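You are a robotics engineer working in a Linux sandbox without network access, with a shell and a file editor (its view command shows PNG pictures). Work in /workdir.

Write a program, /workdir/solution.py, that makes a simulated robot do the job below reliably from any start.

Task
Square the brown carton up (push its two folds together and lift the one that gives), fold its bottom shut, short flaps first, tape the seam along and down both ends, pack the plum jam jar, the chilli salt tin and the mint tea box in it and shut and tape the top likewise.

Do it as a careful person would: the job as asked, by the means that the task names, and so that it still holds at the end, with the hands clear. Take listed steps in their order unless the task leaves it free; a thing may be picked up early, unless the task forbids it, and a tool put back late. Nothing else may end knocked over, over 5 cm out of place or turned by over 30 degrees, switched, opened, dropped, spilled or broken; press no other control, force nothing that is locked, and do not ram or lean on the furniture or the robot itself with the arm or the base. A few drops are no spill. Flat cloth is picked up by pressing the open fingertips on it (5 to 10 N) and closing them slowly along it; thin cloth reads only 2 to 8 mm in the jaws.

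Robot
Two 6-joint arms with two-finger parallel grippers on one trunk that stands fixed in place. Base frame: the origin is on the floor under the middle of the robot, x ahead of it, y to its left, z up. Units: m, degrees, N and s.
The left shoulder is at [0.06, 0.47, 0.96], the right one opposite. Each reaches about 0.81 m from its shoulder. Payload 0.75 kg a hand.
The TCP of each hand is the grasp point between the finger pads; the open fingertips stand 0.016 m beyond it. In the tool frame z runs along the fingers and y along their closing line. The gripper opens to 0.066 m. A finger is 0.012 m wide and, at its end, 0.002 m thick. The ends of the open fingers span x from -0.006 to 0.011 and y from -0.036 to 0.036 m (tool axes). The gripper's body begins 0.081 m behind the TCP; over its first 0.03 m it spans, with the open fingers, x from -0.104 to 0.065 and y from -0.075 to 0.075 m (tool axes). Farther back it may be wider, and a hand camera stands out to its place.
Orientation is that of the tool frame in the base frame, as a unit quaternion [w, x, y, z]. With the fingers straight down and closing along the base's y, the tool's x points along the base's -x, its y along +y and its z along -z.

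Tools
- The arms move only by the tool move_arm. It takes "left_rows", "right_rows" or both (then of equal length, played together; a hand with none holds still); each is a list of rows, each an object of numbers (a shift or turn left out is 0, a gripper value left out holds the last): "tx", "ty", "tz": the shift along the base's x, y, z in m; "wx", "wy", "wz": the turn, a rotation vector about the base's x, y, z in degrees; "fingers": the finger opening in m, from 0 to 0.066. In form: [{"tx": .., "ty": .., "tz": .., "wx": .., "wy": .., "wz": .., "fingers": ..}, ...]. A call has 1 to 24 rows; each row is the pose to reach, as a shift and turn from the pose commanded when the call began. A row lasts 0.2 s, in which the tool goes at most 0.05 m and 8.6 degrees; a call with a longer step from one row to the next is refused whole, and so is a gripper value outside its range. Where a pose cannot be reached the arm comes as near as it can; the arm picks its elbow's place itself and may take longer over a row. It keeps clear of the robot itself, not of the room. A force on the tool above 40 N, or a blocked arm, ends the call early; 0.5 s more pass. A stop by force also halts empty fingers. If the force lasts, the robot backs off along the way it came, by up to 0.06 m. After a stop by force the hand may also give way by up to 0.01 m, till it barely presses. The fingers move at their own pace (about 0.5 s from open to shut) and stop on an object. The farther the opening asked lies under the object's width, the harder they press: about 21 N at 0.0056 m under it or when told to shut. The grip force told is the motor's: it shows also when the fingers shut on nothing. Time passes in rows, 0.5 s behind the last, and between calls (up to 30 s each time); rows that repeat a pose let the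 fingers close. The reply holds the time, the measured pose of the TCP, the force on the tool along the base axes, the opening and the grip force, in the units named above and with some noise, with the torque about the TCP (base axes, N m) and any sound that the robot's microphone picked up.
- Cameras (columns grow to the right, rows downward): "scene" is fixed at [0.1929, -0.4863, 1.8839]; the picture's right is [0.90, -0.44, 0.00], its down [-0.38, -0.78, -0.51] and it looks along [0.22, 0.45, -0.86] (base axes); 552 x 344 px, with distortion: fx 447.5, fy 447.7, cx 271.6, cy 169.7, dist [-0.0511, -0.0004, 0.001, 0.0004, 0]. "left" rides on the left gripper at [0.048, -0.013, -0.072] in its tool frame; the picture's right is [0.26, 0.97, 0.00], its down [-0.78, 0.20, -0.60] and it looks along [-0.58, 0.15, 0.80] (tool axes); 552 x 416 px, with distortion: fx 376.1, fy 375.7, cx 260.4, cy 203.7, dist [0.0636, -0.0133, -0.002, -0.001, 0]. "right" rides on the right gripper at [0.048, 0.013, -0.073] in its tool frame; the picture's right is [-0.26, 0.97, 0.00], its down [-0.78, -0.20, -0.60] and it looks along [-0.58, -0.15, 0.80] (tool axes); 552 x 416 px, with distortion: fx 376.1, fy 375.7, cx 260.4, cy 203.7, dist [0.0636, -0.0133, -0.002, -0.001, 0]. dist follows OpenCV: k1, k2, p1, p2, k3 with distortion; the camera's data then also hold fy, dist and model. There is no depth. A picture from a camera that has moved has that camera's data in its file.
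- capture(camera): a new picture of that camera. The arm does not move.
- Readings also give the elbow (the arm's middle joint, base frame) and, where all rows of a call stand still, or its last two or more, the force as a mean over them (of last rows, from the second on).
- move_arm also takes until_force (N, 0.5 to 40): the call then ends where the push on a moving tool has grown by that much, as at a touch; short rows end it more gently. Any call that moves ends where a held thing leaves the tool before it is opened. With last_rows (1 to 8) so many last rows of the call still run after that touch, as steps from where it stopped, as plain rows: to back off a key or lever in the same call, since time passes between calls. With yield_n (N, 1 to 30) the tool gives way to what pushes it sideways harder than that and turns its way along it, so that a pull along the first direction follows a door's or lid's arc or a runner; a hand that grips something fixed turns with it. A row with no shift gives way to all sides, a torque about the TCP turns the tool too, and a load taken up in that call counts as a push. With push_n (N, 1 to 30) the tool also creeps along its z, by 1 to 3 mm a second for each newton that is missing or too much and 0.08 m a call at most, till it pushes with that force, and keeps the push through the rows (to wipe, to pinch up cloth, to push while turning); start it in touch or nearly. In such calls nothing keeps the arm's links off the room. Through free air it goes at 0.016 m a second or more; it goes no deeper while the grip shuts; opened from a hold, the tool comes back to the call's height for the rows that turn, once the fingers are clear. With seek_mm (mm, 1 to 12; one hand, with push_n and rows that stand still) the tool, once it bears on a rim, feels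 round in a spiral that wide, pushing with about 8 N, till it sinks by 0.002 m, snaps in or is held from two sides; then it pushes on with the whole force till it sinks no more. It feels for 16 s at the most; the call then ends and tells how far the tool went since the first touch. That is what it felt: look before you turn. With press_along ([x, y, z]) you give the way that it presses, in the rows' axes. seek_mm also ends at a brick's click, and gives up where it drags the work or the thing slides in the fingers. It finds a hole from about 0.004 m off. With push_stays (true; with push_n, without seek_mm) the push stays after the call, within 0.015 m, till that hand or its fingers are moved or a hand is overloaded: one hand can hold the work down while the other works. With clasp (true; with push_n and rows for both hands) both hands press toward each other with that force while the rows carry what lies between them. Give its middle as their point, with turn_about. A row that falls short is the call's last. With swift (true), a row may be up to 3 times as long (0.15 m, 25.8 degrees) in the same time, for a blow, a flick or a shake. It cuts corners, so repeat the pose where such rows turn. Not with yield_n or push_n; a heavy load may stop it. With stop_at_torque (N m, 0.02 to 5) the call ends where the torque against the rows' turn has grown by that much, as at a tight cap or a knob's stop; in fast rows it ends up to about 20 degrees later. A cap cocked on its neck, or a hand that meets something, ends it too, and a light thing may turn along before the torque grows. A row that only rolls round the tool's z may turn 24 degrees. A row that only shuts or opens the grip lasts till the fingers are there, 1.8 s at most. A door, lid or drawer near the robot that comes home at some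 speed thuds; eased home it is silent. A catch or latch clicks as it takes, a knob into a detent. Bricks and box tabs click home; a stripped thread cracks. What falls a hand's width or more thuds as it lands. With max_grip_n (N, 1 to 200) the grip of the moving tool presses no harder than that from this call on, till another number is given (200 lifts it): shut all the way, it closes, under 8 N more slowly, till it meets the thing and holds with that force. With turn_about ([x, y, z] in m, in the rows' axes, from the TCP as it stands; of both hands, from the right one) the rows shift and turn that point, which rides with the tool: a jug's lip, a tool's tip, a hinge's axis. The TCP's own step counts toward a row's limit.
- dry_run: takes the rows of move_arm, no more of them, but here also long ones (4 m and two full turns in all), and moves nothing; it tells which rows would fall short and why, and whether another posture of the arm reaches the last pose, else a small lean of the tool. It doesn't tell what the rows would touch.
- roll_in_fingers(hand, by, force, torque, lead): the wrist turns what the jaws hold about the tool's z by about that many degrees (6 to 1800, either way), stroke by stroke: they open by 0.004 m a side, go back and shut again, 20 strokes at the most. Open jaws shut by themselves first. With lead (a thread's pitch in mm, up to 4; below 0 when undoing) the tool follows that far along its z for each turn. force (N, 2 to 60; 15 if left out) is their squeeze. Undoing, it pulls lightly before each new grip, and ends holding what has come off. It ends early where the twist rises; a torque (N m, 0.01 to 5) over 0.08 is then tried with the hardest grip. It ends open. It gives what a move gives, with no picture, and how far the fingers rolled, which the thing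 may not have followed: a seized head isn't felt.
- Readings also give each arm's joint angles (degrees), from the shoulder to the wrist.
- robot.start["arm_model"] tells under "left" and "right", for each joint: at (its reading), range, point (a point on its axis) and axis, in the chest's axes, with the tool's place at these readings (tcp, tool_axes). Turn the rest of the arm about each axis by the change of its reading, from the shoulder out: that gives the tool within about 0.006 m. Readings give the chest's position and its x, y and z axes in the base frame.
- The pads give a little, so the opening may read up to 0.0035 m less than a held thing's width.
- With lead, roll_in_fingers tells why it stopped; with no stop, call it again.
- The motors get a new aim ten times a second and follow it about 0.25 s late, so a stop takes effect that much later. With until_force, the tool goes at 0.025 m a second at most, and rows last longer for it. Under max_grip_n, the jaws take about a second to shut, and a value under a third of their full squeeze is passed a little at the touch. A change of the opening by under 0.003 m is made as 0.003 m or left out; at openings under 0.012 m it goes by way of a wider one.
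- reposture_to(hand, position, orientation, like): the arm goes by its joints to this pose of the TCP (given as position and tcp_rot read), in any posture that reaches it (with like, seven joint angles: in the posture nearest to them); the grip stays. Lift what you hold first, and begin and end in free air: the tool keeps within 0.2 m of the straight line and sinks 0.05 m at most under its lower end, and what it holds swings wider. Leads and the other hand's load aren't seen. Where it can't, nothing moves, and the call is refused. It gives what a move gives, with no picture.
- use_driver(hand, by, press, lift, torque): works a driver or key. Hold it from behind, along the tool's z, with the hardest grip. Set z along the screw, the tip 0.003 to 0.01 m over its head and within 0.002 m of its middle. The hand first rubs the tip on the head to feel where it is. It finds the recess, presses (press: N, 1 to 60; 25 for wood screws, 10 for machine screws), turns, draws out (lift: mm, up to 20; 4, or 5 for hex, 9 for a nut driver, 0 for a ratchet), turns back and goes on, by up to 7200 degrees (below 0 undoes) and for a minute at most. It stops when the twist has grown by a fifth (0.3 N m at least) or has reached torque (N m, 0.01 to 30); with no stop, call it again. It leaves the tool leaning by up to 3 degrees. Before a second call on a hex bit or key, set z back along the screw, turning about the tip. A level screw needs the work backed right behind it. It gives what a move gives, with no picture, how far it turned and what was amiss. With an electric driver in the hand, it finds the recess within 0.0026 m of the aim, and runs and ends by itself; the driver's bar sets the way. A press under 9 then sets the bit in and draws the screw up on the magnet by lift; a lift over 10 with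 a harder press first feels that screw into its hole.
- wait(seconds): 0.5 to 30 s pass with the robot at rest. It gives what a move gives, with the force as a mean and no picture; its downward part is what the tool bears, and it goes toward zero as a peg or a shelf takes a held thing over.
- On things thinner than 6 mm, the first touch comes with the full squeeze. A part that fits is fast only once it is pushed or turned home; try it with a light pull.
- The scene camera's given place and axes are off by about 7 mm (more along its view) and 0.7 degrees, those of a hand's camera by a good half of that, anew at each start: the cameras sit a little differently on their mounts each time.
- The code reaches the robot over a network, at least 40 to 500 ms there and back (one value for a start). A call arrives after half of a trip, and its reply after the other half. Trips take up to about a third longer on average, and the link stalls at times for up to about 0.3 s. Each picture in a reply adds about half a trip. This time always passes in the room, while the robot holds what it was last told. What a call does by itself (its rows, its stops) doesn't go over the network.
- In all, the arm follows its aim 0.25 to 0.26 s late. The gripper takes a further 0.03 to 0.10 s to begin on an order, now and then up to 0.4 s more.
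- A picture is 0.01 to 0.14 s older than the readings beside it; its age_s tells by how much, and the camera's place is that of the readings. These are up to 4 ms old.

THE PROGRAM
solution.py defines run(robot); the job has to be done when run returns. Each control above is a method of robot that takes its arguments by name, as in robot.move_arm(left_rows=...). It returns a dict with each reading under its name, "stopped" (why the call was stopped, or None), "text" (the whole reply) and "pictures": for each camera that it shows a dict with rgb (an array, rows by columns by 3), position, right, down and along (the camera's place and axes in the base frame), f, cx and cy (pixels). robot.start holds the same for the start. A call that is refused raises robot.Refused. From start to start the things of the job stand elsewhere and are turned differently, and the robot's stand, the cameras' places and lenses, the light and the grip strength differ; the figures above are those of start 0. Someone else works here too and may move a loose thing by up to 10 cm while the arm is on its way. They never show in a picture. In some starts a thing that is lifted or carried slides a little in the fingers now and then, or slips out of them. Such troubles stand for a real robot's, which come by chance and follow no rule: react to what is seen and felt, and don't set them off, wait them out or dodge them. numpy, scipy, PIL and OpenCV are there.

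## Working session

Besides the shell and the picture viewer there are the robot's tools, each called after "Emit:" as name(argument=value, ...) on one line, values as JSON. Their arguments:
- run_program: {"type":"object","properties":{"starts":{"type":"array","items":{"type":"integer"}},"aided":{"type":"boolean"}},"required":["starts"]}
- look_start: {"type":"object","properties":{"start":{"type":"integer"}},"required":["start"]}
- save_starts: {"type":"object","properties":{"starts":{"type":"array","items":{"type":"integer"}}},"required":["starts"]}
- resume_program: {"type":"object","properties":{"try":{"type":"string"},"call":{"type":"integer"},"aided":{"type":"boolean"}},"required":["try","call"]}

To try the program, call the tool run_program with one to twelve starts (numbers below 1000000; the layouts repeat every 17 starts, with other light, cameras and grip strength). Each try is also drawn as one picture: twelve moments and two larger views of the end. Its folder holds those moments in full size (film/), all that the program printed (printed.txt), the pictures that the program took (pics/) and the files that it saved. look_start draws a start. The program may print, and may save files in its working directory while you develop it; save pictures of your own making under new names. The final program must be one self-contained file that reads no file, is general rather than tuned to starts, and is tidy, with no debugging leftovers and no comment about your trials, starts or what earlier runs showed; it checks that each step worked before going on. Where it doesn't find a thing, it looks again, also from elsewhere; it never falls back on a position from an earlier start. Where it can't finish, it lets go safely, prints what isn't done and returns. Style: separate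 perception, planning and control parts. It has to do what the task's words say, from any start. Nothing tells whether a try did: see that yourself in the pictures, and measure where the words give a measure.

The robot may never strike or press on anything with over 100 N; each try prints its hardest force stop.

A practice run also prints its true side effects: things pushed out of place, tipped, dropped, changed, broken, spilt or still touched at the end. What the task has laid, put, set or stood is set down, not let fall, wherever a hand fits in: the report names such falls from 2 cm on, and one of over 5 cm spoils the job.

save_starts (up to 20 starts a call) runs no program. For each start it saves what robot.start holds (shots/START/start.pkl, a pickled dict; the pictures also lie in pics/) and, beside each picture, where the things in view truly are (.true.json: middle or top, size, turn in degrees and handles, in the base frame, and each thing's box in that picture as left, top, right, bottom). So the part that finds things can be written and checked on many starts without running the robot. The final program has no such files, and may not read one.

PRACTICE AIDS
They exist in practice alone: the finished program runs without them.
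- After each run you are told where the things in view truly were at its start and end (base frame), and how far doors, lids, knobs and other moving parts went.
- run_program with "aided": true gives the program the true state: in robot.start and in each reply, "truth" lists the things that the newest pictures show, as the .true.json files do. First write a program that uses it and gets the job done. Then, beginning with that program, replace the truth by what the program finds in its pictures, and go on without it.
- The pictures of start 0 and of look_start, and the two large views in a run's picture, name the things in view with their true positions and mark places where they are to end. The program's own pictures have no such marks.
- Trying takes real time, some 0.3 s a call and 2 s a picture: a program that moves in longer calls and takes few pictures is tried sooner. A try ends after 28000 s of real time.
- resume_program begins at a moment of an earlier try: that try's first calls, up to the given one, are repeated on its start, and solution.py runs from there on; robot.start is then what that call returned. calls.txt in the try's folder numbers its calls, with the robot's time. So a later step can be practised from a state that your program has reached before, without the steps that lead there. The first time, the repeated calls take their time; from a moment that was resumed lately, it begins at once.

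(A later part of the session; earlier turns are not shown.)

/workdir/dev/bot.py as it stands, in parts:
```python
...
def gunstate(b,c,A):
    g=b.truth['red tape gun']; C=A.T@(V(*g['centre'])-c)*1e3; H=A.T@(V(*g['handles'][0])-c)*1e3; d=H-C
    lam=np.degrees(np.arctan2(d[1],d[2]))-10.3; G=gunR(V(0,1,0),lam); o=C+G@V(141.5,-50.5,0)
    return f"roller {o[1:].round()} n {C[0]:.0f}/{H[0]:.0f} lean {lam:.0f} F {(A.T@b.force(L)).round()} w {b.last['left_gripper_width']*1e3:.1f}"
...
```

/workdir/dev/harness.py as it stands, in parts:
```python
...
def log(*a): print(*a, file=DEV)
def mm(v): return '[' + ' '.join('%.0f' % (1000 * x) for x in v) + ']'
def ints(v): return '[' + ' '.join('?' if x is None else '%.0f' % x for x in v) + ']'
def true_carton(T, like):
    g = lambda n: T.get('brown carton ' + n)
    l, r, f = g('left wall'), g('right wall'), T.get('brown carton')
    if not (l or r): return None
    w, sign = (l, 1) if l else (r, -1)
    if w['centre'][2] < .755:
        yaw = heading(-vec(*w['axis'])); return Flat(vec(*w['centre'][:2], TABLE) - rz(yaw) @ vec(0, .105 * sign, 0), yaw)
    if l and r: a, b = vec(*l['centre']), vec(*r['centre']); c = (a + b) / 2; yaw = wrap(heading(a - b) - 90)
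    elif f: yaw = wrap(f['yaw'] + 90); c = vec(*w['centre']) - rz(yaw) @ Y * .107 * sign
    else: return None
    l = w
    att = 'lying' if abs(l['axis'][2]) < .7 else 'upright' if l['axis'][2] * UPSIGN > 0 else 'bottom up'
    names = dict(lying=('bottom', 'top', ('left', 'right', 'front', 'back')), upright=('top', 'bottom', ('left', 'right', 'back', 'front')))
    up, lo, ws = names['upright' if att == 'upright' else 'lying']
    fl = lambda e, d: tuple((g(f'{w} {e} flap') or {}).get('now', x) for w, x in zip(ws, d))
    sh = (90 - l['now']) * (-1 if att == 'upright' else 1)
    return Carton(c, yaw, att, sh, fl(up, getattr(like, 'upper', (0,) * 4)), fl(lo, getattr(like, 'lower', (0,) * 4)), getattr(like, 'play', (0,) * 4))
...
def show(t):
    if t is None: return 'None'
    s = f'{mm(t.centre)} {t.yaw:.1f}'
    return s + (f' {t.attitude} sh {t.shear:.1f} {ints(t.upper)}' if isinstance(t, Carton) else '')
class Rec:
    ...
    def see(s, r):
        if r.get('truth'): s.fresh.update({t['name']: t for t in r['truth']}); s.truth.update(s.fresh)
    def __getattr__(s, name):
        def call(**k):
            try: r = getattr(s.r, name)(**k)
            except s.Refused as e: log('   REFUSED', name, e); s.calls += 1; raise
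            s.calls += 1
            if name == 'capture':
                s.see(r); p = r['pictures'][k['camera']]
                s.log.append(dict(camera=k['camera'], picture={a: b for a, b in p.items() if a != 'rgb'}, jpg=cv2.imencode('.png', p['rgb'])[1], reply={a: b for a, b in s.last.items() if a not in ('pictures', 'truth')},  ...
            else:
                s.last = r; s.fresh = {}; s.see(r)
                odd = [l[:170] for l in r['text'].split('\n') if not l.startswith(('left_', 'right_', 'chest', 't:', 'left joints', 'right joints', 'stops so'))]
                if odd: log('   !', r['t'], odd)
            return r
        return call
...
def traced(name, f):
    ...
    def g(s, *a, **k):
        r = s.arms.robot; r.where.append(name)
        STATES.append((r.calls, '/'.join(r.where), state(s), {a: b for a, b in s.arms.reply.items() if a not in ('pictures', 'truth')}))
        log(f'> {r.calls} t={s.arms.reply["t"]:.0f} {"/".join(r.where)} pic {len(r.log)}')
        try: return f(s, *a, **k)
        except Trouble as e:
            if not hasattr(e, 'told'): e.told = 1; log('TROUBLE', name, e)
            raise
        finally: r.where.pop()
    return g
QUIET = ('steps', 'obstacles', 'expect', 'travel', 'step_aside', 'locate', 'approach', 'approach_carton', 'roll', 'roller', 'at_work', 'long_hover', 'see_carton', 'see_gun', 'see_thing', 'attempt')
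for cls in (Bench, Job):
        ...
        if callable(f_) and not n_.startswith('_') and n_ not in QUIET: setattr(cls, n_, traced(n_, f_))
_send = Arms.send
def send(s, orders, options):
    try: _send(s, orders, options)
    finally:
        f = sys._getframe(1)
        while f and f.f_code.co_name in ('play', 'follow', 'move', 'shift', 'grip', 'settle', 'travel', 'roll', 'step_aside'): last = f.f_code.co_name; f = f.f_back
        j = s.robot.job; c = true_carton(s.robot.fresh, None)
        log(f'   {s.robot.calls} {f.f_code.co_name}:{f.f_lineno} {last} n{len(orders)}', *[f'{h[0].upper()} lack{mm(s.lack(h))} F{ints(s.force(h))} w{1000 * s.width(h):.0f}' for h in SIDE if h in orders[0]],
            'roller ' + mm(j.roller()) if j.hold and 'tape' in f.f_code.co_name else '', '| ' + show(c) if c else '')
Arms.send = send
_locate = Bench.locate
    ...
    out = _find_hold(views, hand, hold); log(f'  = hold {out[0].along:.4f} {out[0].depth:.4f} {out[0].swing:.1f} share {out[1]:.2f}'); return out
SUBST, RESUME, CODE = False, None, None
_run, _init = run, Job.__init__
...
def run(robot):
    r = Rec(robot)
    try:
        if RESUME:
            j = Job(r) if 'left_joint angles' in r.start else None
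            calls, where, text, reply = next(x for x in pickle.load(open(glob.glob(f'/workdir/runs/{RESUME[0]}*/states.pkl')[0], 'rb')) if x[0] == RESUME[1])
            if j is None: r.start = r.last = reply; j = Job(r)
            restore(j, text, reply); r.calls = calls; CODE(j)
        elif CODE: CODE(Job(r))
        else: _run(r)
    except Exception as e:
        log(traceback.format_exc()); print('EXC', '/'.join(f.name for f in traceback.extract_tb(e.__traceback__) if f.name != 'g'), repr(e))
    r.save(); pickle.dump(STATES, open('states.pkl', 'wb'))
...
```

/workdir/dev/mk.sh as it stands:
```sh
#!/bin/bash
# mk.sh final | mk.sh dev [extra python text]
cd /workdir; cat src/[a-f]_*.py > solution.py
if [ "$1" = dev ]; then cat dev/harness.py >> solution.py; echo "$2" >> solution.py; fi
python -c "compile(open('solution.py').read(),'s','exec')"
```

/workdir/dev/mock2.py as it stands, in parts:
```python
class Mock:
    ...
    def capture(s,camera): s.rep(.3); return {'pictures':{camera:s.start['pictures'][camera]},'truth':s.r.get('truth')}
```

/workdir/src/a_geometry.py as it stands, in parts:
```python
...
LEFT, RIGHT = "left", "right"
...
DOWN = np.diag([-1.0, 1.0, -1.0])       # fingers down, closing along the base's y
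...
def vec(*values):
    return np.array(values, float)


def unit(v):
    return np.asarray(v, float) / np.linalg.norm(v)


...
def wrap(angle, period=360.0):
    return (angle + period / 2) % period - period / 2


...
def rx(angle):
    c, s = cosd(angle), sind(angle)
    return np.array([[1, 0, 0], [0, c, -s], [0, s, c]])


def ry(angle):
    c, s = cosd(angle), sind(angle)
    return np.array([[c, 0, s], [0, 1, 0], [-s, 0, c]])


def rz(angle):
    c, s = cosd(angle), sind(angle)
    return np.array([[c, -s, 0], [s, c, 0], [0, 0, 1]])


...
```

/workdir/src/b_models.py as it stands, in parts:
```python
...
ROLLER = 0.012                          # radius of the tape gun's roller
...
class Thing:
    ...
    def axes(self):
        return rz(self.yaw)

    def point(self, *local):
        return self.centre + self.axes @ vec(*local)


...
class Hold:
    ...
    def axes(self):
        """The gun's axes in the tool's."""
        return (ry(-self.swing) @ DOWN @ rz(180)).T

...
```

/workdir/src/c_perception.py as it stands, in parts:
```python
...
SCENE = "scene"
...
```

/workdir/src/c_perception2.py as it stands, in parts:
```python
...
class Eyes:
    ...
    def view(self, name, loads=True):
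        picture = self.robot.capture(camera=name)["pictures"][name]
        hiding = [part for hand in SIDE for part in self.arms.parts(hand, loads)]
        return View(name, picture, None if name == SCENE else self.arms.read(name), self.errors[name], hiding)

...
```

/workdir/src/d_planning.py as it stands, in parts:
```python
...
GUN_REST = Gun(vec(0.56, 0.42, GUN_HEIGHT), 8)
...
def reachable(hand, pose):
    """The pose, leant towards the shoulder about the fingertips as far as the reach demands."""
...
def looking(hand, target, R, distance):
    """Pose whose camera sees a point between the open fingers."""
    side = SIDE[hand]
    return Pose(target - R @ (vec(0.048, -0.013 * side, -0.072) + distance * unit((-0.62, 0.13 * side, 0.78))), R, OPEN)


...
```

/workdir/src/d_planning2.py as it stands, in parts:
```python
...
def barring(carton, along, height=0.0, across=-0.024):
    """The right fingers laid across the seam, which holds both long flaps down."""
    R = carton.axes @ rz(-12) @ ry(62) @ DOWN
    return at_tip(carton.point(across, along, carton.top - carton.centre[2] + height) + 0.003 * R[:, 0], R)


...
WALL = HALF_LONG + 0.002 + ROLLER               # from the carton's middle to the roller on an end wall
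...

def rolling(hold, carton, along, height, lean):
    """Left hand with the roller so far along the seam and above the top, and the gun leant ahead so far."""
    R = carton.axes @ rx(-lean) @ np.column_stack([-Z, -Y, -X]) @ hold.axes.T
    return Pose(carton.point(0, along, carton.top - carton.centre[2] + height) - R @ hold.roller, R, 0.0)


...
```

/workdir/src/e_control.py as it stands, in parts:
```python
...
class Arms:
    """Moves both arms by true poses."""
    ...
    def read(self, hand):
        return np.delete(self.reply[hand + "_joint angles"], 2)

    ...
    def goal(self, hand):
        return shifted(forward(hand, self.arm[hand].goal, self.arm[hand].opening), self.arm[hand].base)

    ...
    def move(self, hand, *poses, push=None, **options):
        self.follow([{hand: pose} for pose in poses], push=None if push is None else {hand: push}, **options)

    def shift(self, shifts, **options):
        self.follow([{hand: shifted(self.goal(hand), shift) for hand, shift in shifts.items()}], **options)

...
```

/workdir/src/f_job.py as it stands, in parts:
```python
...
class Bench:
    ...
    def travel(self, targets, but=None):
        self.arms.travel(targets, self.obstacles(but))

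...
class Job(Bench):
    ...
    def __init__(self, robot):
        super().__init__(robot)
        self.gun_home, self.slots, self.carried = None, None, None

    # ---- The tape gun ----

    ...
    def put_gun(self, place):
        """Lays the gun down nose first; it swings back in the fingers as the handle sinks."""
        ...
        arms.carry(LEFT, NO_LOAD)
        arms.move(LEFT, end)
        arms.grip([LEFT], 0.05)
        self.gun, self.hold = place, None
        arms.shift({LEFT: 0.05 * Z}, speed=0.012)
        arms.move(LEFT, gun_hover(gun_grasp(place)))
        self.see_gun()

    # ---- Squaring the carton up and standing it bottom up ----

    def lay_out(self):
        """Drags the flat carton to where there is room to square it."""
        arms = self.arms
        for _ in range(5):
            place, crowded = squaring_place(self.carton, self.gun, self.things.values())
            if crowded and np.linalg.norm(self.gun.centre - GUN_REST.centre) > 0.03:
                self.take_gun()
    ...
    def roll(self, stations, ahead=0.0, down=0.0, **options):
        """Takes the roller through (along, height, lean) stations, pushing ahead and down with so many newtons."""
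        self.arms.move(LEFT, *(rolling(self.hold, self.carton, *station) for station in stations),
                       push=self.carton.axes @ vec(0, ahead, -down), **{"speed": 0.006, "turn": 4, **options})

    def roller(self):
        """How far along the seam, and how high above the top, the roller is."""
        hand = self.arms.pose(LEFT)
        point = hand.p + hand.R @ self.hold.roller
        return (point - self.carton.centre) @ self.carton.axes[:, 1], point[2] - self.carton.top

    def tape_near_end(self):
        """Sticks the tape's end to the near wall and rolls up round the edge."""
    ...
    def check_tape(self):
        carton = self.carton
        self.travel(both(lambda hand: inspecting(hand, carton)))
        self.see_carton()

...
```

View /workdir/tmp/m.png

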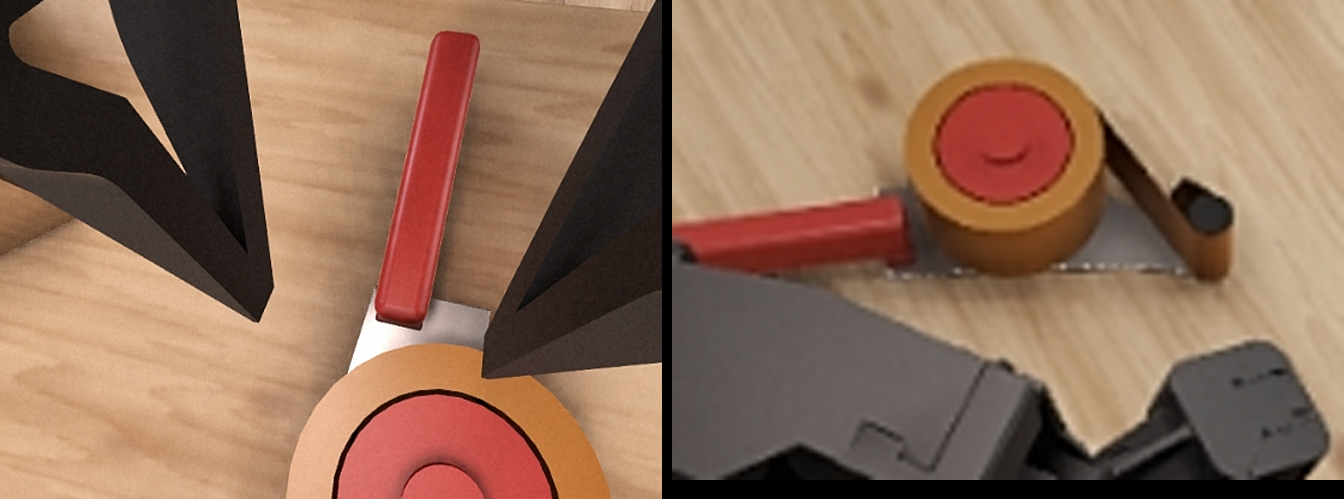

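```bash
cd /workdir; python - <<'EOF'
p='dev/harness.py'; s=open(p).read()
s=s.replace("_send = Arms.send\n",'''def gunstate(j):
    r = j.arms.robot; g = r.fresh.get('red tape gun'); c = getattr(r, 'tc', None)
    if not g or not isinstance(c, Carton): return ''
    o = vec(*c.centre[:2], c.centre[2] + .0505); C = c.axes.T @ (vec(*g['centre']) - o); H = c.axes.T @ (vec(*g['handles'][0]) - o); d = H - C
    lam = np.degrees(np.arctan2(d[1], d[2])) - 10.3; G = rx(-lam) @ np.column_stack([-Z, -Y, -X]); p = C + G @ vec(.1415, -.0505, 0); p[0] = C[0] + (C[0] - H[0]) * 1.45
    return f"TRUE {mm(p)} lean {lam:.0f} side {np.degrees(np.arcsin(unit(d)[0])):.0f} yaw {wrap(g['yaw'] - c.yaw):.0f} tilt {g['tilt']}"
_send = Arms.send
''')
s=s.replace("c = true_carton(s.robot.fresh, None)\n","c = true_carton(s.robot.fresh, None); taping = j.hold and any('tape_' in w for w in s.robot.where)\n")
s=s.replace("""'roller ' + mm(j.roller()) if j.hold and 'tape' in f.f_code.co_name else '', '| ' + show(c) if c else '')""","""'roller ' + mm(j.roller()) + ' ' + gunstate(j) if taping else '| ' + show(c) if c else '')""")
s=s.replace("s.truth.update(s.fresh)\n","s.truth.update(s.fresh); s.tc = true_carton(s.fresh, None) or getattr(s, 'tc', None)\n")
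s=s.replace("""'stops so'))]
                if odd: log('   !', r['t'], odd)""","""'stops so'))]
                s.odd = ' '.join(odd).replace('heard: ', '')
                if odd and name != 'move_arm': log('   !', r['t'], odd)""")
s=s.replace("""if c else '')
Arms.send""","""if c else '', '!' + s.robot.odd if s.robot.odd else '')
Arms.send""")
s=s.replace("{f.f_code.co_name}:{f.f_lineno} {last}","{f.f_code.co_name} {last}")
s=s.replace("log(traceback.format_exc());","log(traceback.format_exc() if not isinstance(e, Trouble) else repr(e));")
s=s.replace("f'/workdir/runs/{RESUME[0]}*/states.pkl')[0]","f'/workdir/runs/{RESUME[0]}/states.pkl')[0]")
open(p,'w').write(s)
EOF
cat > tmp/x.py <<'EOF'
RESUME=('063_start9',157)
def CODE(j):
    arms,carton=j.arms,j.carton
    j.eyes.view(SCENE); j.tape_near_end()
    arms.shift({RIGHT: 0.008 * Z})
    arms.move(RIGHT, barring(carton, -0.02, 0.04, 0.035), barring(carton, -0.055, 0.045, 0.06), speed=0.02)
    arms.robot.where.append('tape_')
    j.travel({RIGHT: reachable(RIGHT,looking(RIGHT, carton.point(0,-.03,.06), carton.axes@rz(170)@ry(10)@DOWN, .22))}) if 0 else None
    for a in np.arange(-.07,.08,.018):
        j.roll([(a, ROLLER, np.interp(a,[-.088,0,.075],[0,10,22]))], 2, 8, speed=0.008)
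        j.eyes.view(RIGHT); j.eyes.view(SCENE); log('    ',gunstate(j),show(arms.robot.tc))
EOF
dev/mk.sh dev "$(cat tmp/x.py)"; sed -n 155,160p runs/063_start9/calls.txt
```

```text
155 314.9 s move_arm
156 315.3 s capture
157 316.0 s capture
158 322.1 s move_arm
159 326.1 s move_arm
160 326.5 s capture
```

Emit:
resume_program(try="063_start9", call=157, aided=true)

```text
start 9: the program ran to its end; ended at 376 s after 44 calls; force stops 0; side effects: tape gun is still touched; picture: runs/064_start9/film.png
truly, at the start (base frame, m): brown carton middle [0.415, 0.07, 0.742], turned -90.0 degrees; plum jam jar middle [0.583, -0.303, 0.775], turned 97.0 degrees; brown carton inside top [0.372, 0.07, 0.818], turned -90.0 degrees; chilli salt tin middle [0.494, -0.313, 0.77], turned 97.0 degrees; mint tea box middle [0.404, -0.324, 0.777], turned 97.0 degrees; brown carton left bottom flap middle [0.332, 0.1, 0.748], turned to 0.0 degrees (shut 90.0, open 0.0); brown carton front bottom flap middle [0.328, 0.07, 0.742], turned to 0.0 degrees (shut 90.0, open 0.0); brown carton left wall middle [0.415, 0.1, 0.748], turned to 2.0 degrees (shut 90.0, open 0.0); pantry tray middle [0.494, -0.313, 0.746], turned 97.0 degrees; brown carton right wall middle [0.414, -0.11, 0.744], turned to 2.0 degrees (shut 90.0, open 0.0); brown carton left top flap middle [0.497, 0.1, 0.748], turned to 0.0 degrees (shut 90.0, open 0.0); brown carton front top flap middle [0.501, 0.07, 0.742], turned to 0.0 degrees (shut 90.0, open 0.0); brown carton back wall middle [0.414, -0.08, 0.751], turned to 178.0 degrees (shut 90.0, open 0.0); brown carton back bottom flap middle [0.328, -0.08, 0.751], turned to 0.0 degrees (shut 90.0, open 0.0); brown carton back top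 flap middle [0.501, -0.08, 0.751], turned to 0.0 degrees (shut 90.0, open 0.0); red tape gun middle [0.456, 0.35, 0.769], turned 0.0 degrees
truly, at the end (base frame, m): brown carton middle [0.337, 0.076, 0.864], turned -137.0 degrees; plum jam jar middle [0.583, -0.303, 0.775], turned 97.0 degrees; brown carton inside top [0.389, 0.019, 0.906], turned -137.0 degrees; mint tea box middle [0.404, -0.324, 0.777], turned 97.0 degrees; brown carton back bottom flap middle [0.41, -0.014, 0.912], turned to 89.5 degrees (shut 90.0, open 0.0); brown carton right bottom flap middle [0.337, -0.031, 0.906], turned to 93.2 degrees (shut 90.0, open 0.0); red tape gun middle [0.437, 0.092, 1.076], turned -140.0 degrees; brown carton back wall middle [0.436, -0.042, 0.864], turned to 92.6 degrees (shut 90.0, open 0.0); brown carton front bottom flap middle [0.362, 0.047, 0.912], turned to 90.4 degrees (shut 90.0, open 0.0); brown carton right wall middle [0.307, -0.055, 0.864], turned to 87.4 degrees (shut 90.0, open 0.0); brown carton left bottom flap middle [0.436, 0.064, 0.905], turned to 94.4 degrees (shut 90.0, open 0.0); brown carton back top flap middle [0.435, -0.041, 0.778], turned to 1.9 degrees (shut 90.0, open 0.0); brown carton right top flap middle [0.307, -0.055, 0.782], turned to -0.0 degrees (shut 90.0, open 0.0); pantry tray middle [0.494, -0.313, 0.746], turned 97.0 degrees
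truly, parts that move: brown carton left bottom flap turns from 90 (shut) to 0 (open) degrees: 0 at the start, -0.4 to 154.4 on the way, 94.4 at the end; brown carton front bottom flap turns from 90 (shut) to 0 (open) degrees: 0 at the start, 0 to 90.5 on the way, 90.4 at the end; brown carton left wall turns from 90 (shut) to 0 (open) degrees: 2 at the start, 2 to 135 on the way, 87.4 at the end; brown carton right wall turns from 90 (shut) to 0 (open) degrees: 2 at the start, 2 to 135 on the way, 87.4 at the end; brown carton left top flap turns from 90 (shut) to 0 (open) degrees: 0 at the start, 0 to 0 on the way, 0 at the end; brown carton front top flap turns from 90 (shut) to 0 (open) degrees: 0 at the start, 0 to 11.4 on the way, 10.9 at the end; brown carton back wall turns from 90 (shut) to 0 (open) degrees: 178 at the start, 45 to 178 on the way, 92.6 at the end; brown carton back bottom flap turns from 90 (shut) to 0 (open) degrees: 0 at the start, 0 to 89.6 on the way, 89.5 at the end
```

```bash
cd /workdir; cut -c1-190 runs/064_start9/dev.txt | sed 's/bottom up/bu/g'
```

```text
> 158 t=315 tape_near_end pic 1
   159 tape_near_end travel n21 L lack[-2 -0 0] F[-2 4 -7] w22 roller [150 159] TRUE [-25 161 162] lean -38 side -6 yaw 70 tilt 80 
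   160 tape_near_end travel n15 L lack[-3 -1 -4] F[1 3 -5] w22 roller [-160 43] TRUE [3 -162 46] lean 1 side -3 yaw -22 tilt 93 
> 160 t=327 tape_near_end/check_gun pic 1
  = hold -0.2060 -0.0031 53.0 share 0.10
   163 tape_near_end roll n4 L lack[-1 2 4] F[2 -8 -4] w22 roller [-134 -54] TRUE [-5 -136 -51] lean 0 side 0 yaw 154 tilt 89 
   164 tape_near_end settle n1 L lack[-1 -2 5] F[0 -3 -5] w22 roller [-131 -54] TRUE [-11 -134 -51] lean 0 side 1 yaw 165 tilt 89 
   165 tape_near_end settle n1 L lack[1 1 -2] F[-0 -2 -6] w22 roller [-137 -48] TRUE [-9 -139 -45] lean 1 side 1 yaw -156 tilt 89 
   166 tape_near_end settle n1 L lack[-1 1 -3] F[1 -6 -2] w22 roller [-135 -47] TRUE [-7 -138 -44] lean 1 side 0 yaw -104 tilt 90 
   167 tape_near_end roll n3 L lack[-3 -2 -3] F[-2 -9 -3] w22 roller [-105 -45] TRUE [-5 -121 -45] lean 1 side -0 yaw -83 tilt 90 !rip
   168 tape_near_end roll n7 L lack[-9 -7 -11] F[-5 4 -4] w23 roller [-96 5] TRUE [-3 -118 3] lean 3 side -1 yaw -73 tilt 91 !rip, rip
   169 tape_near_end roll n2 L lack[-16 -9 -11] F[-2 6 -7] w22 roller [-91 15] TRUE [1 -96 15] lean -2 side -1 yaw 76 tilt 91 
   170 tape_near_end roll n4 L lack[-6 -4 -9] F[-2 7 -8] w22 roller [-113 31] TRUE [-2 -116 31] lean 0 side -1 yaw -49 tilt 90 
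   171 tape_near_end roll n3 L lack[-10 -5 -2] F[3 -7 -1] w22 roller [-86 22] TRUE [-5 -88 23] lean -2 side 0 yaw 108 tilt 90 
   172 tape_near_end roll n4 L lack[-4 -5 1] F[1 -5 3] w22 roller [-78 11] TRUE [-10 -78 13] lean -1 side 1 yaw 128 tilt 89 !rip
   173 CODE shift n5 R lack[1 0 -0] F[0 -0 -2] w0  
   174 CODE move n6 R lack[-1 0 -1] F[4 3 -1] w0  
   175 CODE roll n4 L lack[-4 -5 2] F[2 -6 3] w22 roller [-59 11] TRUE [-8 -58 12] lean 0 side -0 yaw -103 tilt 90 
     TRUE [-20 -58 11] lean 0 side -0 yaw -98 tilt 90 [386 16 864] -47.5 bu sh 2.6 [95 93 90 90]
   178 CODE roll n4 L lack[-4 -5 2] F[1 -5 3] w22 roller [-39 11] TRUE [-22 -38 11] lean 2 side 0 yaw -91 tilt 90 
     TRUE [-22 -38 11] lean 2 side 0 yaw -92 tilt 90 [386 16 864] -47.5 bu sh 2.6 [95 93 90 90]
   181 CODE roll n4 L lack[-4 -6 1] F[2 -4 4] w22 roller [-20 11] TRUE [-20 -19 11] lean 4 side -0 yaw -92 tilt 90 
     TRUE [-21 -20 11] lean 4 side 0 yaw -92 tilt 90 [385 17 864] -47.0 bu sh 2.6 [95 93 90 90]
   184 CODE roll n4 L lack[-4 -6 1] F[1 -4 3] w22 roller [-1 11] TRUE [-22 0 11] lean 6 side 1 yaw -92 tilt 90 
     TRUE [-22 0 11] lean 6 side 1 yaw -92 tilt 90 [385 17 864] -47.0 bu sh 2.6 [95 93 90 90]
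   187 CODE roll n4 L lack[-5 -7 1] F[2 -4 3] w22 roller [18 11] TRUE [-19 20 11] lean 7 side -0 yaw -90 tilt 90 
     TRUE [-19 20 11] lean 7 side -0 yaw -90 tilt 90 [385 17 864] -47.0 bu sh 2.6 [94 93 90 90]
   190 CODE roll n4 L lack[-4 -8 0] F[3 -4 4] w22 roller [38 11] TRUE [-21 39 11] lean 10 side 0 yaw -89 tilt 90 !snap
     TRUE [-20 38 11] lean 10 side -0 yaw -89 tilt 90 [385 17 864] -47.0 bu sh 2.6 [94 93 90 90]
   193 CODE roll n4 L lack[-2 -6 0] F[-2 0 4] w22 roller [52 11] TRUE [-21 53 11] lean 13 side 0 yaw -91 tilt 90 
     TRUE [-21 53 11] lean 13 side 0 yaw -91 tilt 90 [385 18 864] -47.0 bu sh 2.6 [94 93 90 90]
   196 CODE roll n4 L lack[-4 -6 -0] F[-4 2 3] w22 roller [72 11] TRUE [-21 71 11] lean 16 side 1 yaw -92 tilt 90 
     TRUE [-21 71 11] lean 16 side 1 yaw -93 tilt 90 [385 18 864] -47.0 bu sh 2.6 [94 93 90 90]
   199 CODE roll n4 L lack[-4 -6 -1] F[-4 1 3] w22 roller [91 10] TRUE [-22 91 11] lean 19 side 1 yaw -92 tilt 90 
     TRUE [-22 91 11] lean 19 side 1 yaw -93 tilt 90 [385 18 864] -47.0 bu sh 2.6 [94 93 90 90]
```

```bash
cd /workdir; python - <<'EOF'
p='dev/harness.py'; s=open(p).read()
s=s.replace("""    finally:
        f = sys._getframe(1)""","""    finally:
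        if WATCH: s.robot.see(s.robot.r.capture(camera=SCENE)); s.robot.calls += 1
        f = sys._getframe(1)""")
s=s.replace("SUBST, RESUME, CODE = False, None, None","SUBST, RESUME, CODE, WATCH = False, None, None, False")
s=s.replace("""gunstate(j) if taping else '| ' + show(c) if c else '',""","""gunstate(j) if taping else '', '| ' + show(c) + (ints(c.lower) if WATCH else '') if c else '',""")
s=s.replace("""f' {t.attitude} sh {t.shear:.1f} {ints(t.upper)}'""","""f' {t.attitude[:3]} {t.shear:.0f} {ints(t.upper)}'""")
s=s.replace(""" side {np.degrees(np.arcsin(unit(d)[0])):.0f} yaw {wrap(g['yaw'] - c.yaw):.0f} tilt {g['tilt']}\"""",""" tilt {g['tilt']}\"""")
s=s.replace("f'{w} {e} flap') or {}).get('now', x) for w, x in zip(ws, d))","f'{w} {e} flap') or {}).get('now', x if like else None) for w, x in zip(ws, d))")
open(p,'w').write(s)
EOF
cat > tmp/x.py <<'EOF'
RESUME=('063_start9',157); WATCH=True
def CODE(j):
    arms,carton=j.arms,j.carton
    j.tape_near_end()
    arms.robot.where.append('tape_')
    arms.move(RIGHT,arms.goal(RIGHT),push=-7*Z)
    arms.move(RIGHT,arms.goal(RIGHT),push=-2*Z)
    arms.shift({RIGHT: 0.008 * Z})
    arms.move(RIGHT, barring(carton, -0.02, 0.04, 0.035), speed=0.02)
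    arms.move(RIGHT, barring(carton, -0.055, 0.045, 0.06), speed=0.02)
    j.roll([(-.06, ROLLER, 2)], 2, 8, speed=0.008)
EOF
dev/mk.sh dev "$(cat tmp/x.py)"
```

```text
(no output)
```

Emit:
resume_program(try="063_start9", call=157, aided=true)

```text
start 9: the program ran to its end; ended at 360 s after 34 calls; force stops 0; side effects: tape gun is still touched; picture: runs/065_start9/film.png
truly, at the start (base frame, m): brown carton middle [0.415, 0.07, 0.742], turned -90.0 degrees; plum jam jar middle [0.583, -0.303, 0.775], turned 97.0 degrees; brown carton inside top [0.372, 0.07, 0.818], turned -90.0 degrees; chilli salt tin middle [0.494, -0.313, 0.77], turned 97.0 degrees; mint tea box middle [0.404, -0.324, 0.777], turned 97.0 degrees; brown carton left bottom flap middle [0.332, 0.1, 0.748], turned to 0.0 degrees (shut 90.0, open 0.0); brown carton front bottom flap middle [0.328, 0.07, 0.742], turned to 0.0 degrees (shut 90.0, open 0.0); brown carton left wall middle [0.415, 0.1, 0.748], turned to 2.0 degrees (shut 90.0, open 0.0); pantry tray middle [0.494, -0.313, 0.746], turned 97.0 degrees; brown carton right wall middle [0.414, -0.11, 0.744], turned to 2.0 degrees (shut 90.0, open 0.0); brown carton left top flap middle [0.497, 0.1, 0.748], turned to 0.0 degrees (shut 90.0, open 0.0); brown carton front top flap middle [0.501, 0.07, 0.742], turned to 0.0 degrees (shut 90.0, open 0.0); brown carton back wall middle [0.414, -0.08, 0.751], turned to 178.0 degrees (shut 90.0, open 0.0); brown carton back bottom flap middle [0.328, -0.08, 0.751], turned to 0.0 degrees (shut 90.0, open 0.0); brown carton back top flap middle [0.501, -0.08, 0.751], turned to 0.0 degrees (shut 90.0, open 0.0); red tape gun middle [0.456, 0.35, 0.769], turned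 0.0 degrees
truly, at the end (base frame, m): plum jam jar middle [0.583, -0.303, 0.775], turned 97.0 degrees; brown carton inside top [0.385, 0.023, 0.906], turned -138.0 degrees; mint tea box middle [0.404, -0.324, 0.777], turned 97.0 degrees; brown carton back bottom flap middle [0.406, -0.01, 0.912], turned to 90.4 degrees (shut 90.0, open 0.0); brown carton right bottom flap middle [0.333, -0.027, 0.906], turned to 93.2 degrees (shut 90.0, open 0.0); red tape gun middle [0.3, -0.034, 1.067], turned 134.0 degrees; brown carton back wall middle [0.432, -0.039, 0.864], turned to 92.6 degrees (shut 90.0, open 0.0); brown carton right wall middle [0.304, -0.052, 0.864], turned to 87.4 degrees (shut 90.0, open 0.0); brown carton front bottom flap middle [0.359, 0.051, 0.912], turned to 90.5 degrees (shut 90.0, open 0.0); brown carton left bottom flap middle [0.433, 0.068, 0.904], turned to 95.7 degrees (shut 90.0, open 0.0); brown carton back top flap middle [0.432, -0.038, 0.778], turned to 1.8 degrees (shut 90.0, open 0.0); pantry tray middle [0.494, -0.313, 0.746], turned 97.0 degrees
truly, parts that move: brown carton left bottom flap turns from 90 (shut) to 0 (open) degrees: 0 at the start, 0 to 95.9 on the way, 95.7 at the end; brown carton front bottom flap turns from 90 (shut) to 0 (open) degrees: 0 at the start, 0 to 90.5 on the way, 90.5 at the end; brown carton left wall turns from 90 (shut) to 0 (open) degrees: 2 at the start, 2 to 87.4 on the way, 87.4 at the end; brown carton right wall turns from 90 (shut) to 0 (open) degrees: 2 at the start, 2 to 87.4 on the way, 87.4 at the end; brown carton left top flap turns from 90 (shut) to 0 (open) degrees: 0 at the start, 0 to 0 on the way, 0 at the end; brown carton front top flap turns from 90 (shut) to 0 (open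) degrees: 0 at the start, 0 to 11 on the way, 10.9 at the end; brown carton back wall turns from 90 (shut) to 0 (open) degrees: 178 at the start, 92.6 to 178 on the way, 92.6 at the end; brown carton back bottom flap turns from 90 (shut) to 0 (open) degrees: 0 at the start, 0 to 90.4 on the way, 90.4 at the end
```

```bash
cd /workdir; cut -c1-190 runs/065_start9/dev.txt | sed 's/tape_near_end//'
```

```text
> 157 t=315  pic 0
   159  travel n21 L lack[-2 0 2] F[-1 4 -8] w22 roller [149 157] TRUE [-25 161 163] lean -38 tilt 80 | [378 26 863] -47.5 bot 3 [96 95 90 89][0 -0 11 ?] 
   161  travel n15 L lack[-2 -1 -1] F[-0 2 -5] w22 roller [-161 40] TRUE [1 -162 43] lean 1 tilt 93 | [378 26 863] -47.5 bot 3 [96 95 90 89][0 -0 11 ?] 
> 161 t=327 /check_gun pic 0
  = hold -0.2059 -0.0027 53.0 share 0.07
   165  roll n4 L lack[-1 2 4] F[2 -8 -2] w22 roller [-133 -53] TRUE [-8 -135 -50] lean -0 tilt 89 | [377 27 863] -47.0 bot 3 [96 95 90 89][? -0 ? ?] 
   167  settle n1 L lack[-1 0 1] F[2 -7 -2] w22 roller [-134 -51] TRUE [-9 -137 -48] lean 0 tilt 89 | [377 27 863] -47.0 bot 3 [96 94 90 89][? -0 ? ?] 
   169  roll n3 L lack[-3 -3 -2] F[-2 -10 -3] w23 roller [-104 -45] TRUE [-11 -120 -47] lean 1 tilt 90 | [377 27 863] -47.0 bot 3 [96 93 90 89][? -0 ? ?] !rip
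   171  roll n7 L lack[-8 -7 -10] F[-3 3 -5] w23 roller [-96 4] TRUE [-4 -119 3] lean 3 tilt 91 | [377 27 863] -47.0 bot 3 [96 93 90 89][? ? ? ?] !rip
   173  roll n2 L lack[-13 -8 -8] F[-3 6 -7] w22 roller [-94 12] TRUE [-0 -94 13] lean -3 tilt 91 | [377 27 863] -47.0 bot 3 [96 93 90 89][? ? ? ?] 
   175  roll n4 L lack[-6 -4 -8] F[-1 6 -8] w22 roller [-113 29] TRUE [-6 -117 30] lean 0 tilt 90 | [377 27 863] -47.0 bot 3 [96 93 90 89][? ? ? ?] 
   177  roll n3 L lack[-10 -5 -0] F[2 -8 -0] w22 roller [-86 21] TRUE [-7 -90 21] lean -1 tilt 89 | [377 27 863] -47.0 bot 3 [96 93 90 89][? ? ? ?] 
   179  roll n4 L lack[-3 -5 2] F[1 -6 4] w22 roller [-78 11] TRUE [-12 -80 12] lean -1 tilt 89 | [377 27 863] -47.0 bot 3 [96 93 90 90][? ? ? ?] !rip
   181 CODE move n3 R lack[-0 1 1] F[-1 -0 9] w0 roller [-77 10] TRUE [-15 -81 10] lean -0 tilt 89 | [380 24 864] -47.0 bot 3 [96 93 90 90][? ? ? ?] 
   183 CODE move n2 R lack[1 1 1] F[-3 -2 4] w0 roller [-77 10] TRUE [-14 -78 10] lean -1 tilt 89 | [380 23 864] -47.0 bot 3 [96 93 90 90][? ? ? ?] 
   185 CODE shift n1 R lack[1 0 2] F[-1 0 -2] w0 roller [-77 11] TRUE [-14 -78 10] lean -1 tilt 90 | [383 21 864] -48.0 bot 3 [96 93 90 90][? ? ? ?] 
   187 CODE move n3 R lack[-1 -0 0] F[4 2 -1] w0 roller [-77 10] TRUE [-16 -77 10] lean -1 tilt 90 | [383 21 864] -48.0 bot 3 [96 93 90 90][? ? ? ?] 
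   189 CODE move n3 R lack[-1 0 -1] F[4 2 -1] w0 roller [-77 10] TRUE [-14 -76 10] lean -1 tilt 90 | [383 21 864] -48.0 bot 3 [96 93 90 90][? ? ? ?] 
   191 CODE roll n5 L lack[-4 -6 2] F[2 -6 5] w22 roller [-48 10] TRUE [-17 -48 11] lean 0 tilt 90 | [384 20 864] -48.0 bot 3 [96 93 90 90][? ? ? ?] 
```

```bash
cd /workdir; cat > tmp/x.py <<'EOF'
RESUME=('063_start0',158); WATCH=True
def CODE(j):
    arms,carton=j.arms,j.carton
    j.tape_near_end()
    arms.robot.where.append('tape_')
    arms.shift({RIGHT: 0.008 * Z})
    arms.move(RIGHT, barring(carton, -0.02, 0.04, 0.035), barring(carton, -0.055, 0.045, 0.06), speed=0.02)
    for a in np.arange(-.07,.1,.018):
        j.roll([(a, ROLLER, np.interp(a,[-.088,0,.075,.1],[0,10,22,28]))], 2, 8, speed=0.008)
    j.eyes.view(RIGHT);j.eyes.view(SCENE)
EOF
dev/mk.sh dev "$(cat tmp/x.py)"; grep "= carton" runs/063_start0/dev.txt | tail -2
```

```text
  = carton pics 57.. shares [0.85] cpu 0.5 found [372 28 864] -51.3 bottom up sh 2.4 [90 90 90 90] true [378 29 863] -51.3 bottom up sh 2.6 [96 95 90 89] 
  = carton pics 67.. shares [0.58, 0.58] cpu 2.1 found [379 20 864] -51.7 bottom up sh 3.1 [90 90 90 90] true [384 20 864] -51.5 bottom up sh 2.5 [96 93 90 90] 
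```

Emit:
resume_program(try="063_start0", call=158, aided=true)

```text
start 0: the program ran to its end; ended at 315 s after 50 calls; force stops 0; side effects: tape gun is still touched; picture: runs/066_start0/film.png
truly, at the start (base frame, m): brown carton middle [0.465, 0.12, 0.742], turned -90.0 degrees; plum jam jar middle [0.482, -0.24, 0.775], turned -94.0 degrees; brown carton inside top [0.422, 0.12, 0.818], turned -90.0 degrees; chilli salt tin middle [0.572, -0.246, 0.77], turned -94.0 degrees; mint tea box middle [0.662, -0.252, 0.777], turned -94.0 degrees; brown carton left bottom flap middle [0.382, 0.15, 0.748], turned to 0.0 degrees (shut 90.0, open 0.0); brown carton front bottom flap middle [0.378, 0.12, 0.742], turned to 0.0 degrees (shut 90.0, open 0.0); brown carton back bottom flap middle [0.378, -0.03, 0.751], turned to 0.0 degrees (shut 90.0, open 0.0); brown carton left wall middle [0.465, 0.15, 0.748], turned to 2.0 degrees (shut 90.0, open 0.0); brown carton back wall middle [0.464, -0.03, 0.751], turned to 178.0 degrees (shut 90.0, open 0.0); brown carton left top flap middle [0.547, 0.15, 0.748], turned to 0.0 degrees (shut 90.0, open 0.0); brown carton front top flap middle [0.551, 0.12, 0.742], turned to 0.0 degrees (shut 90.0, open 0.0); brown carton back top flap middle [0.551, -0.03, 0.751], turned to 0.0 degrees (shut 90.0, open 0.0); red tape gun middle [0.506, 0.4, 0.769], turned 0.0 degrees; tea towel middle [0.584, -0.501, 0.752], its own corners [[0.441, -0.362, 0.741], [0.46, -0.605, 0.741], [0.712, -0.628, 0.741], [0.709, -0.395, 0.741]], 48% lying open
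truly, at the end (base frame, m): brown carton middle [0.337, 0.085, 0.864], turned -141.0 degrees; plum jam jar middle [0.482, -0.24, 0.775], turned -94.0 degrees; brown carton inside top [0.385, 0.025, 0.906], turned -141.0 degrees; chilli salt tin middle [0.572, -0.246, 0.77], turned -94.0 degrees; mint tea box middle [0.662, -0.252, 0.777], turned -94.0 degrees; brown carton back bottom flap middle [0.404, -0.009, 0.912], turned to 90.4 degrees (shut 90.0, open 0.0); brown carton right bottom flap middle [0.33, -0.021, 0.906], turned to 92.9 degrees (shut 90.0, open 0.0); red tape gun middle [0.459, 0.104, 1.074], turned -144.0 degrees; brown carton back wall middle [0.428, -0.039, 0.864], turned to 92.5 degrees (shut 90.0, open 0.0); brown carton front bottom flap middle [0.361, 0.055, 0.912], turned to 90.5 degrees (shut 90.0, open 0.0); brown carton right wall middle [0.299, -0.044, 0.864], turned to 87.5 degrees (shut 90.0, open 0.0); brown carton left bottom flap middle [0.435, 0.067, 0.904], turned to 95.9 degrees (shut 90.0, open 0.0); brown carton back top flap middle [0.427, -0.037, 0.778], turned to 3.4 degrees (shut 90.0, open 0.0); brown carton right top flap middle [0.299, -0.044, 0.781], turned to 0.0 degrees (shut 90.0, open 0.0); pantry tray middle [0.572, -0.246, 0.746], turned -94.0 degrees
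truly, parts that move: brown carton left bottom flap turns from 90 (shut) to 0 (open) degrees: 0 at the start, -0.2 to 156.4 on the way, 95.9 at the end; brown carton front bottom flap turns from 90 (shut) to 0 (open) degrees: 0 at the start, 0 to 90.5 on the way, 90.5 at the end; brown carton back bottom flap turns from 90 (shut) to 0 (open) degrees: 0 at the start, 0 to 90.4 on the way, 90.4 at the end; brown carton left wall turns from 90 (shut) to 0 (open) degrees: 2 at the start, 2 to 135 on the way, 87.4 at the end; brown carton back wall turns from 90 (shut) to 0 (open) degrees: 178 at the start, 45 to 178 on the way, 92.5 at the end; brown carton left top flap turns from 90 (shut) to 0 (open) degrees: 0 at the start, 0 to 0.4 on the way, 0.4 at the end; brown carton front top flap turns from 90 (shut) to 0 (open) degrees: 0 at the start, 0 to 10.9 on the way, 10.2 at the end; brown carton back top flap turns from 90 (shut) to 0 (open) degrees: 0 at the start, -2.8 to 3.4 on the way, 3.4 at the end
```

```bash
cd /workdir; cut -c1-190 runs/066_start0/dev.txt | sed 's/tape_near_end//'
```

```text
> 158 t=267  pic 0
   160  travel n21 L lack[-1 0 1] F[-2 3 -8] w22 roller [181 158] TRUE [-35 199 160] lean -41 tilt 77 | [378 29 863] -51.3 bot 3 [96 93 90 89][0 0 10 -2] 
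   162  travel n15 L lack[-2 -2 -5] F[0 -1 -3] w22 roller [-157 45] TRUE [-3 -156 39] lean 0 tilt 90 | [378 29 863] -51.3 bot 3 [96 93 90 89][? 0 10 -2] 
> 162 t=277 /check_gun pic 0
  = hold -0.1995 -0.0052 53.0 share 0.09
   166  roll n4 L lack[-1 1 3] F[1 -6 -3] w22 roller [-134 -53] TRUE [-5 -133 -58] lean 0 tilt 89  
   168  settle n1 L lack[-2 -1 2] F[0 -0 -7] w22 roller [-133 -52] TRUE [-9 -133 -56] lean 0 tilt 89  
   170  settle n1 L lack[1 -0 0] F[1 -2 -5] w22 roller [-135 -50] TRUE [-8 -135 -55] lean 1 tilt 89  
   172  roll n3 L lack[-5 -3 -3] F[-2 -8 -2] w23 roller [-102 -44] TRUE [-9 -121 -54] lean 2 tilt 89  
   174  roll n7 L lack[-6 -4 -7] F[-5 2 -7] w23 roller [-101 1] TRUE [-4 -121 -8] lean 3 tilt 90  !rip
   176  roll n2 L lack[-9 -5 -10] F[-3 5 -6] w23 roller [-101 14] TRUE [-3 -114 5] lean 1 tilt 90  
   178  roll n4 L lack[-3 -1 -9] F[-2 6 -7] w22 roller [-117 30] TRUE [-1 -118 23] lean 0 tilt 91  
   180  roll n3 L lack[-8 -4 -2] F[2 -7 -2] w22 roller [-87 23] TRUE [-2 -88 16] lean -2 tilt 90  
   182  roll n4 L lack[-3 -4 -5] F[0 -4 6] w22 roller [-80 18] TRUE [-4 -77 11] lean -1 tilt 90  !rip
   184 CODE shift n5 R lack[2 0 0] F[-2 -0 -2] w0 roller [-78 17] TRUE [-3 -77 11] lean -1 tilt 90  
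   186 CODE move n6 R lack[-1 -3 -1] F[4 3 -1] w0 roller [-78 18] TRUE [-3 -77 11] lean -1 tilt 90  
   188 CODE roll n4 L lack[-2 -3 -5] F[0 -4 6] w22 roller [-60 18] TRUE [-6 -56 12] lean -0 tilt 90  !rip
   190 CODE roll n4 L lack[-2 -3 -5] F[-0 -3 5] w22 roller [-43 17] TRUE [-6 -41 12] lean 2 tilt 90  !rip
   192 CODE roll n4 L lack[-2 -4 -6] F[1 -3 5] w22 roller [-24 18] TRUE [-8 -22 12] lean 4 tilt 90  !rip
   194 CODE roll n4 L lack[-3 -4 -5] F[1 -4 6] w22 roller [-4 17] TRUE [-7 -2 12] lean 6 tilt 90  
   196 CODE roll n4 L lack[-2 -4 -6] F[0 -1 4] w22 roller [14 18] TRUE [-10 16 12] lean 8 tilt 90  
   198 CODE roll n4 L lack[-1 -4 -7] F[-3 2 8] w22 roller [31 18] TRUE [-10 31 12] lean 11 tilt 90  
   200 CODE roll n4 L lack[-4 -3 -7] F[-2 -0 5] w22 roller [52 18] TRUE [-7 48 12] lean 15 tilt 89  
   202 CODE roll n4 L lack[-3 -2 -6] F[-2 -0 5] w22 roller [70 17] TRUE [-8 68 11] lean 17 tilt 90  
   204 CODE roll n4 L lack[-1 -3 -6] F[-3 0 4] w22 roller [85 17] TRUE [-9 78 11] lean 21 tilt 90  
   206 CODE roll n5 L lack[-1 -3 -3] F[-4 1 2] w23 roller [105 13] TRUE [-11 89 12] lean 28 tilt 90  !snap
```

```bash
cd /workdir; python - <<'EOF'
p='src/d_planning2.py'; s=open(p).read()
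s=s.replace('''def rolling(hold, carton, along, height, lean):''','''def rolling(hold, carton, along, height, lean, across=0.0):''').replace("carton.point(0, along, carton.top - carton.centre[2] + height) - R @ hold.roller","carton.point(across, along, carton.top - carton.centre[2] + height) - R @ hold.roller")
open(p,'w').write(s)
p='src/f_job.py'; s=open(p).read()
s=s.replace("rolling(self.hold, self.carton, *station) for","rolling(self.hold, self.carton, *station, self.across) for")
s=s.replace("self.gun_home, self.slots, self.carried = None, None, None\n","self.gun_home, self.slots, self.carried = None, None, None\n        self.across = 0.0               # sideways correction of the roller\n")
open(p,'w').write(s)
EOF
cat > tmp/x.py <<'EOF'
RESUME=('063_start9',157); WATCH=True
def CODE(j):
    arms,carton=j.arms,j.carton; global WATCH
    WATCH=False; j.tape_near_end()
    arms.robot.where.append('tape_')
    arms.shift({RIGHT: 0.008 * Z})
    arms.move(RIGHT, barring(carton, -0.02, 0.04, 0.035), barring(carton, -0.055, 0.045, 0.06), speed=0.02)
    j.eyes.view(RIGHT); j.eyes.view(LEFT)
    for yaw,pitch,d in ((160,-10,.2),(120,-15,.24)):
        try:
            j.travel({RIGHT: reachable(RIGHT,looking(RIGHT, carton.point(0,-.09,.06), carton.axes@rz(yaw)@ry(pitch)@DOWN, d))}); j.eyes.view(RIGHT)
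        except Trouble as e: log(e)
    j.travel({RIGHT:barring(carton, -0.07, 0.06, 0.07)})
    WATCH=True; j.across=.016
    j.roll([(-.088, ROLLER, 0)], 0, 3); j.roll([(-.095, ROLLER, 0)], 0, 8)
    for a in (-.05,0,.04,.08):
        j.roll([(a, ROLLER, np.interp(a,[-.088,0,.075,.1],[0,10,22,28]))], 0, 8, speed=0.008)
    arms.move(RIGHT, barring(carton, -0.055, 0.02,-.012), speed=0.025)
    arms.move(RIGHT, barring(carton, -0.055,0,-.012), speed=0.008, push=-13 * Z)
    j.roll([(0.1, ROLLER, 28)], 0, 7)
    j.roll([(0.112, ROLLER, 35)], 0, 4)
    j.roll([(0.122, 0.006, 43)], 0, 2)
    j.roll([(0.126, -0.006, 50),(0.126, -0.018, 56)], 0, 1)
    j.roll([(WALL, -0.02, 56)], -4.5, 1.5)
    j.roll([(WALL, -0.035, 56)], -4.5, 1.5)
    j.roll([(WALL, -0.052, 56)], -4.5, 1.5)
    arms.heard=''
    for lean in (50, 44, 37, 30, 22):
        if "snap" in arms.heard: break
        j.roll([(WALL, -0.052, lean)], -3.5,1, turn=3)
    j.roll([(0.15, -0.05, 35)], speed=0.008)
    j.roll([(0.165, 0.04, 30)], speed=0.015)
    WATCH=False
    arms.shift({RIGHT: 0.008 * Z}); arms.shift({RIGHT: 0.06 * Z}); arms.robot.where.pop()
    j.put_gun(GUN_REST); j.check_tape()
EOF
dev/mk.sh dev "$(cat tmp/x.py)"
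```

```text
(no output)
```

Emit:
resume_program(try="063_start9", call=157, aided=true)

```text
start 9: the program ran to its end; ended at 435 s after 73 calls; force stops 0; side effects: none; picture: runs/067_start9/film.png
truly, at the start (base frame, m): brown carton middle [0.415, 0.07, 0.742], turned -90.0 degrees; plum jam jar middle [0.583, -0.303, 0.775], turned 97.0 degrees; brown carton inside top [0.372, 0.07, 0.818], turned -90.0 degrees; chilli salt tin middle [0.494, -0.313, 0.77], turned 97.0 degrees; mint tea box middle [0.404, -0.324, 0.777], turned 97.0 degrees; brown carton left bottom flap middle [0.332, 0.1, 0.748], turned to 0.0 degrees (shut 90.0, open 0.0); brown carton front bottom flap middle [0.328, 0.07, 0.742], turned to 0.0 degrees (shut 90.0, open 0.0); brown carton left wall middle [0.415, 0.1, 0.748], turned to 2.0 degrees (shut 90.0, open 0.0); pantry tray middle [0.494, -0.313, 0.746], turned 97.0 degrees; brown carton right wall middle [0.414, -0.11, 0.744], turned to 2.0 degrees (shut 90.0, open 0.0); brown carton left top flap middle [0.497, 0.1, 0.748], turned to 0.0 degrees (shut 90.0, open 0.0); brown carton front top flap middle [0.501, 0.07, 0.742], turned to 0.0 degrees (shut 90.0, open 0.0); brown carton back wall middle [0.414, -0.08, 0.751], turned to 178.0 degrees (shut 90.0, open 0.0); brown carton back bottom flap middle [0.328, -0.08, 0.751], turned to 0.0 degrees (shut 90.0, open 0.0); brown carton back top flap middle [0.501, -0.08, 0.751], turned to 0.0 degrees (shut 90.0, open 0.0); red tape gun middle [0.456, 0.35, 0.769], turned 0.0 degrees
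truly, at the end (base frame, m): brown carton middle [0.336, 0.076, 0.864], turned -137.0 degrees; plum jam jar middle [0.583, -0.303, 0.775], turned 97.0 degrees; brown carton inside top [0.388, 0.019, 0.906], turned -137.0 degrees; chilli salt tin middle [0.494, -0.313, 0.77], turned 97.0 degrees; mint tea box middle [0.404, -0.324, 0.777], turned 97.0 degrees; brown carton right wall middle [0.307, -0.055, 0.864], turned to 87.4 degrees (shut 90.0, open 0.0); brown carton right bottom flap middle [0.336, -0.031, 0.906], turned to 93.1 degrees (shut 90.0, open 0.0); brown carton left bottom flap middle [0.435, 0.065, 0.905], turned to 94.4 degrees (shut 90.0, open 0.0); brown carton left wall middle [0.465, 0.089, 0.864], turned to 87.4 degrees (shut 90.0, open 0.0); brown carton front bottom flap middle [0.362, 0.048, 0.912], turned to 90.4 degrees (shut 90.0, open 0.0); brown carton back bottom flap middle [0.409, -0.014, 0.912], turned to 90.3 degrees (shut 90.0, open 0.0); brown carton right top flap middle [0.307, -0.055, 0.782], turned to -0.0 degrees (shut 90.0, open 0.0); brown carton left top flap middle [0.465, 0.089, 0.782], turned to 0.0 degrees (shut 90.0, open 0.0); brown carton back wall middle [0.435, -0.042, 0.864], turned to 92.6 degrees (shut 90.0, open 0.0); brown carton front top flap middle [0.337, 0.075, 0.778], turned to 1.9 degrees (shut 90.0, open 0.0); brown carton back top flap middle [0.435, -0.041, 0.778], turned to 1.4 degrees (shut 90.0, open 0.0)
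truly, parts that move: brown carton left bottom flap turns from 90 (shut) to 0 (open) degrees: 0 at the start, 0 to 95.9 on the way, 94.4 at the end; brown carton front bottom flap turns from 90 (shut) to 0 (open) degrees: 0 at the start, 0 to 90.5 on the way, 90.4 at the end; brown carton left wall turns from 90 (shut) to 0 (open) degrees: 2 at the start, 2 to 87.4 on the way, 87.4 at the end; brown carton right wall turns from 90 (shut) to 0 (open) degrees: 2 at the start, 2 to 87.4 on the way, 87.4 at the end; brown carton left top flap turns from 90 (shut) to 0 (open) degrees: 0 at the start, 0 to 0 on the way, 0 at the end; brown carton front top flap turns from 90 (shut) to 0 (open) degrees: 0 at the start, 0 to 11 on the way, 1.9 at the end; brown carton back wall turns from 90 (shut) to 0 (open) degrees: 178 at the start, 92.6 to 178 on the way, 92.6 at the end; brown carton back bottom flap turns from 90 (shut) to 0 (open) degrees: 0 at the start, 0 to 90.4 on the way, 90.3 at the end
```

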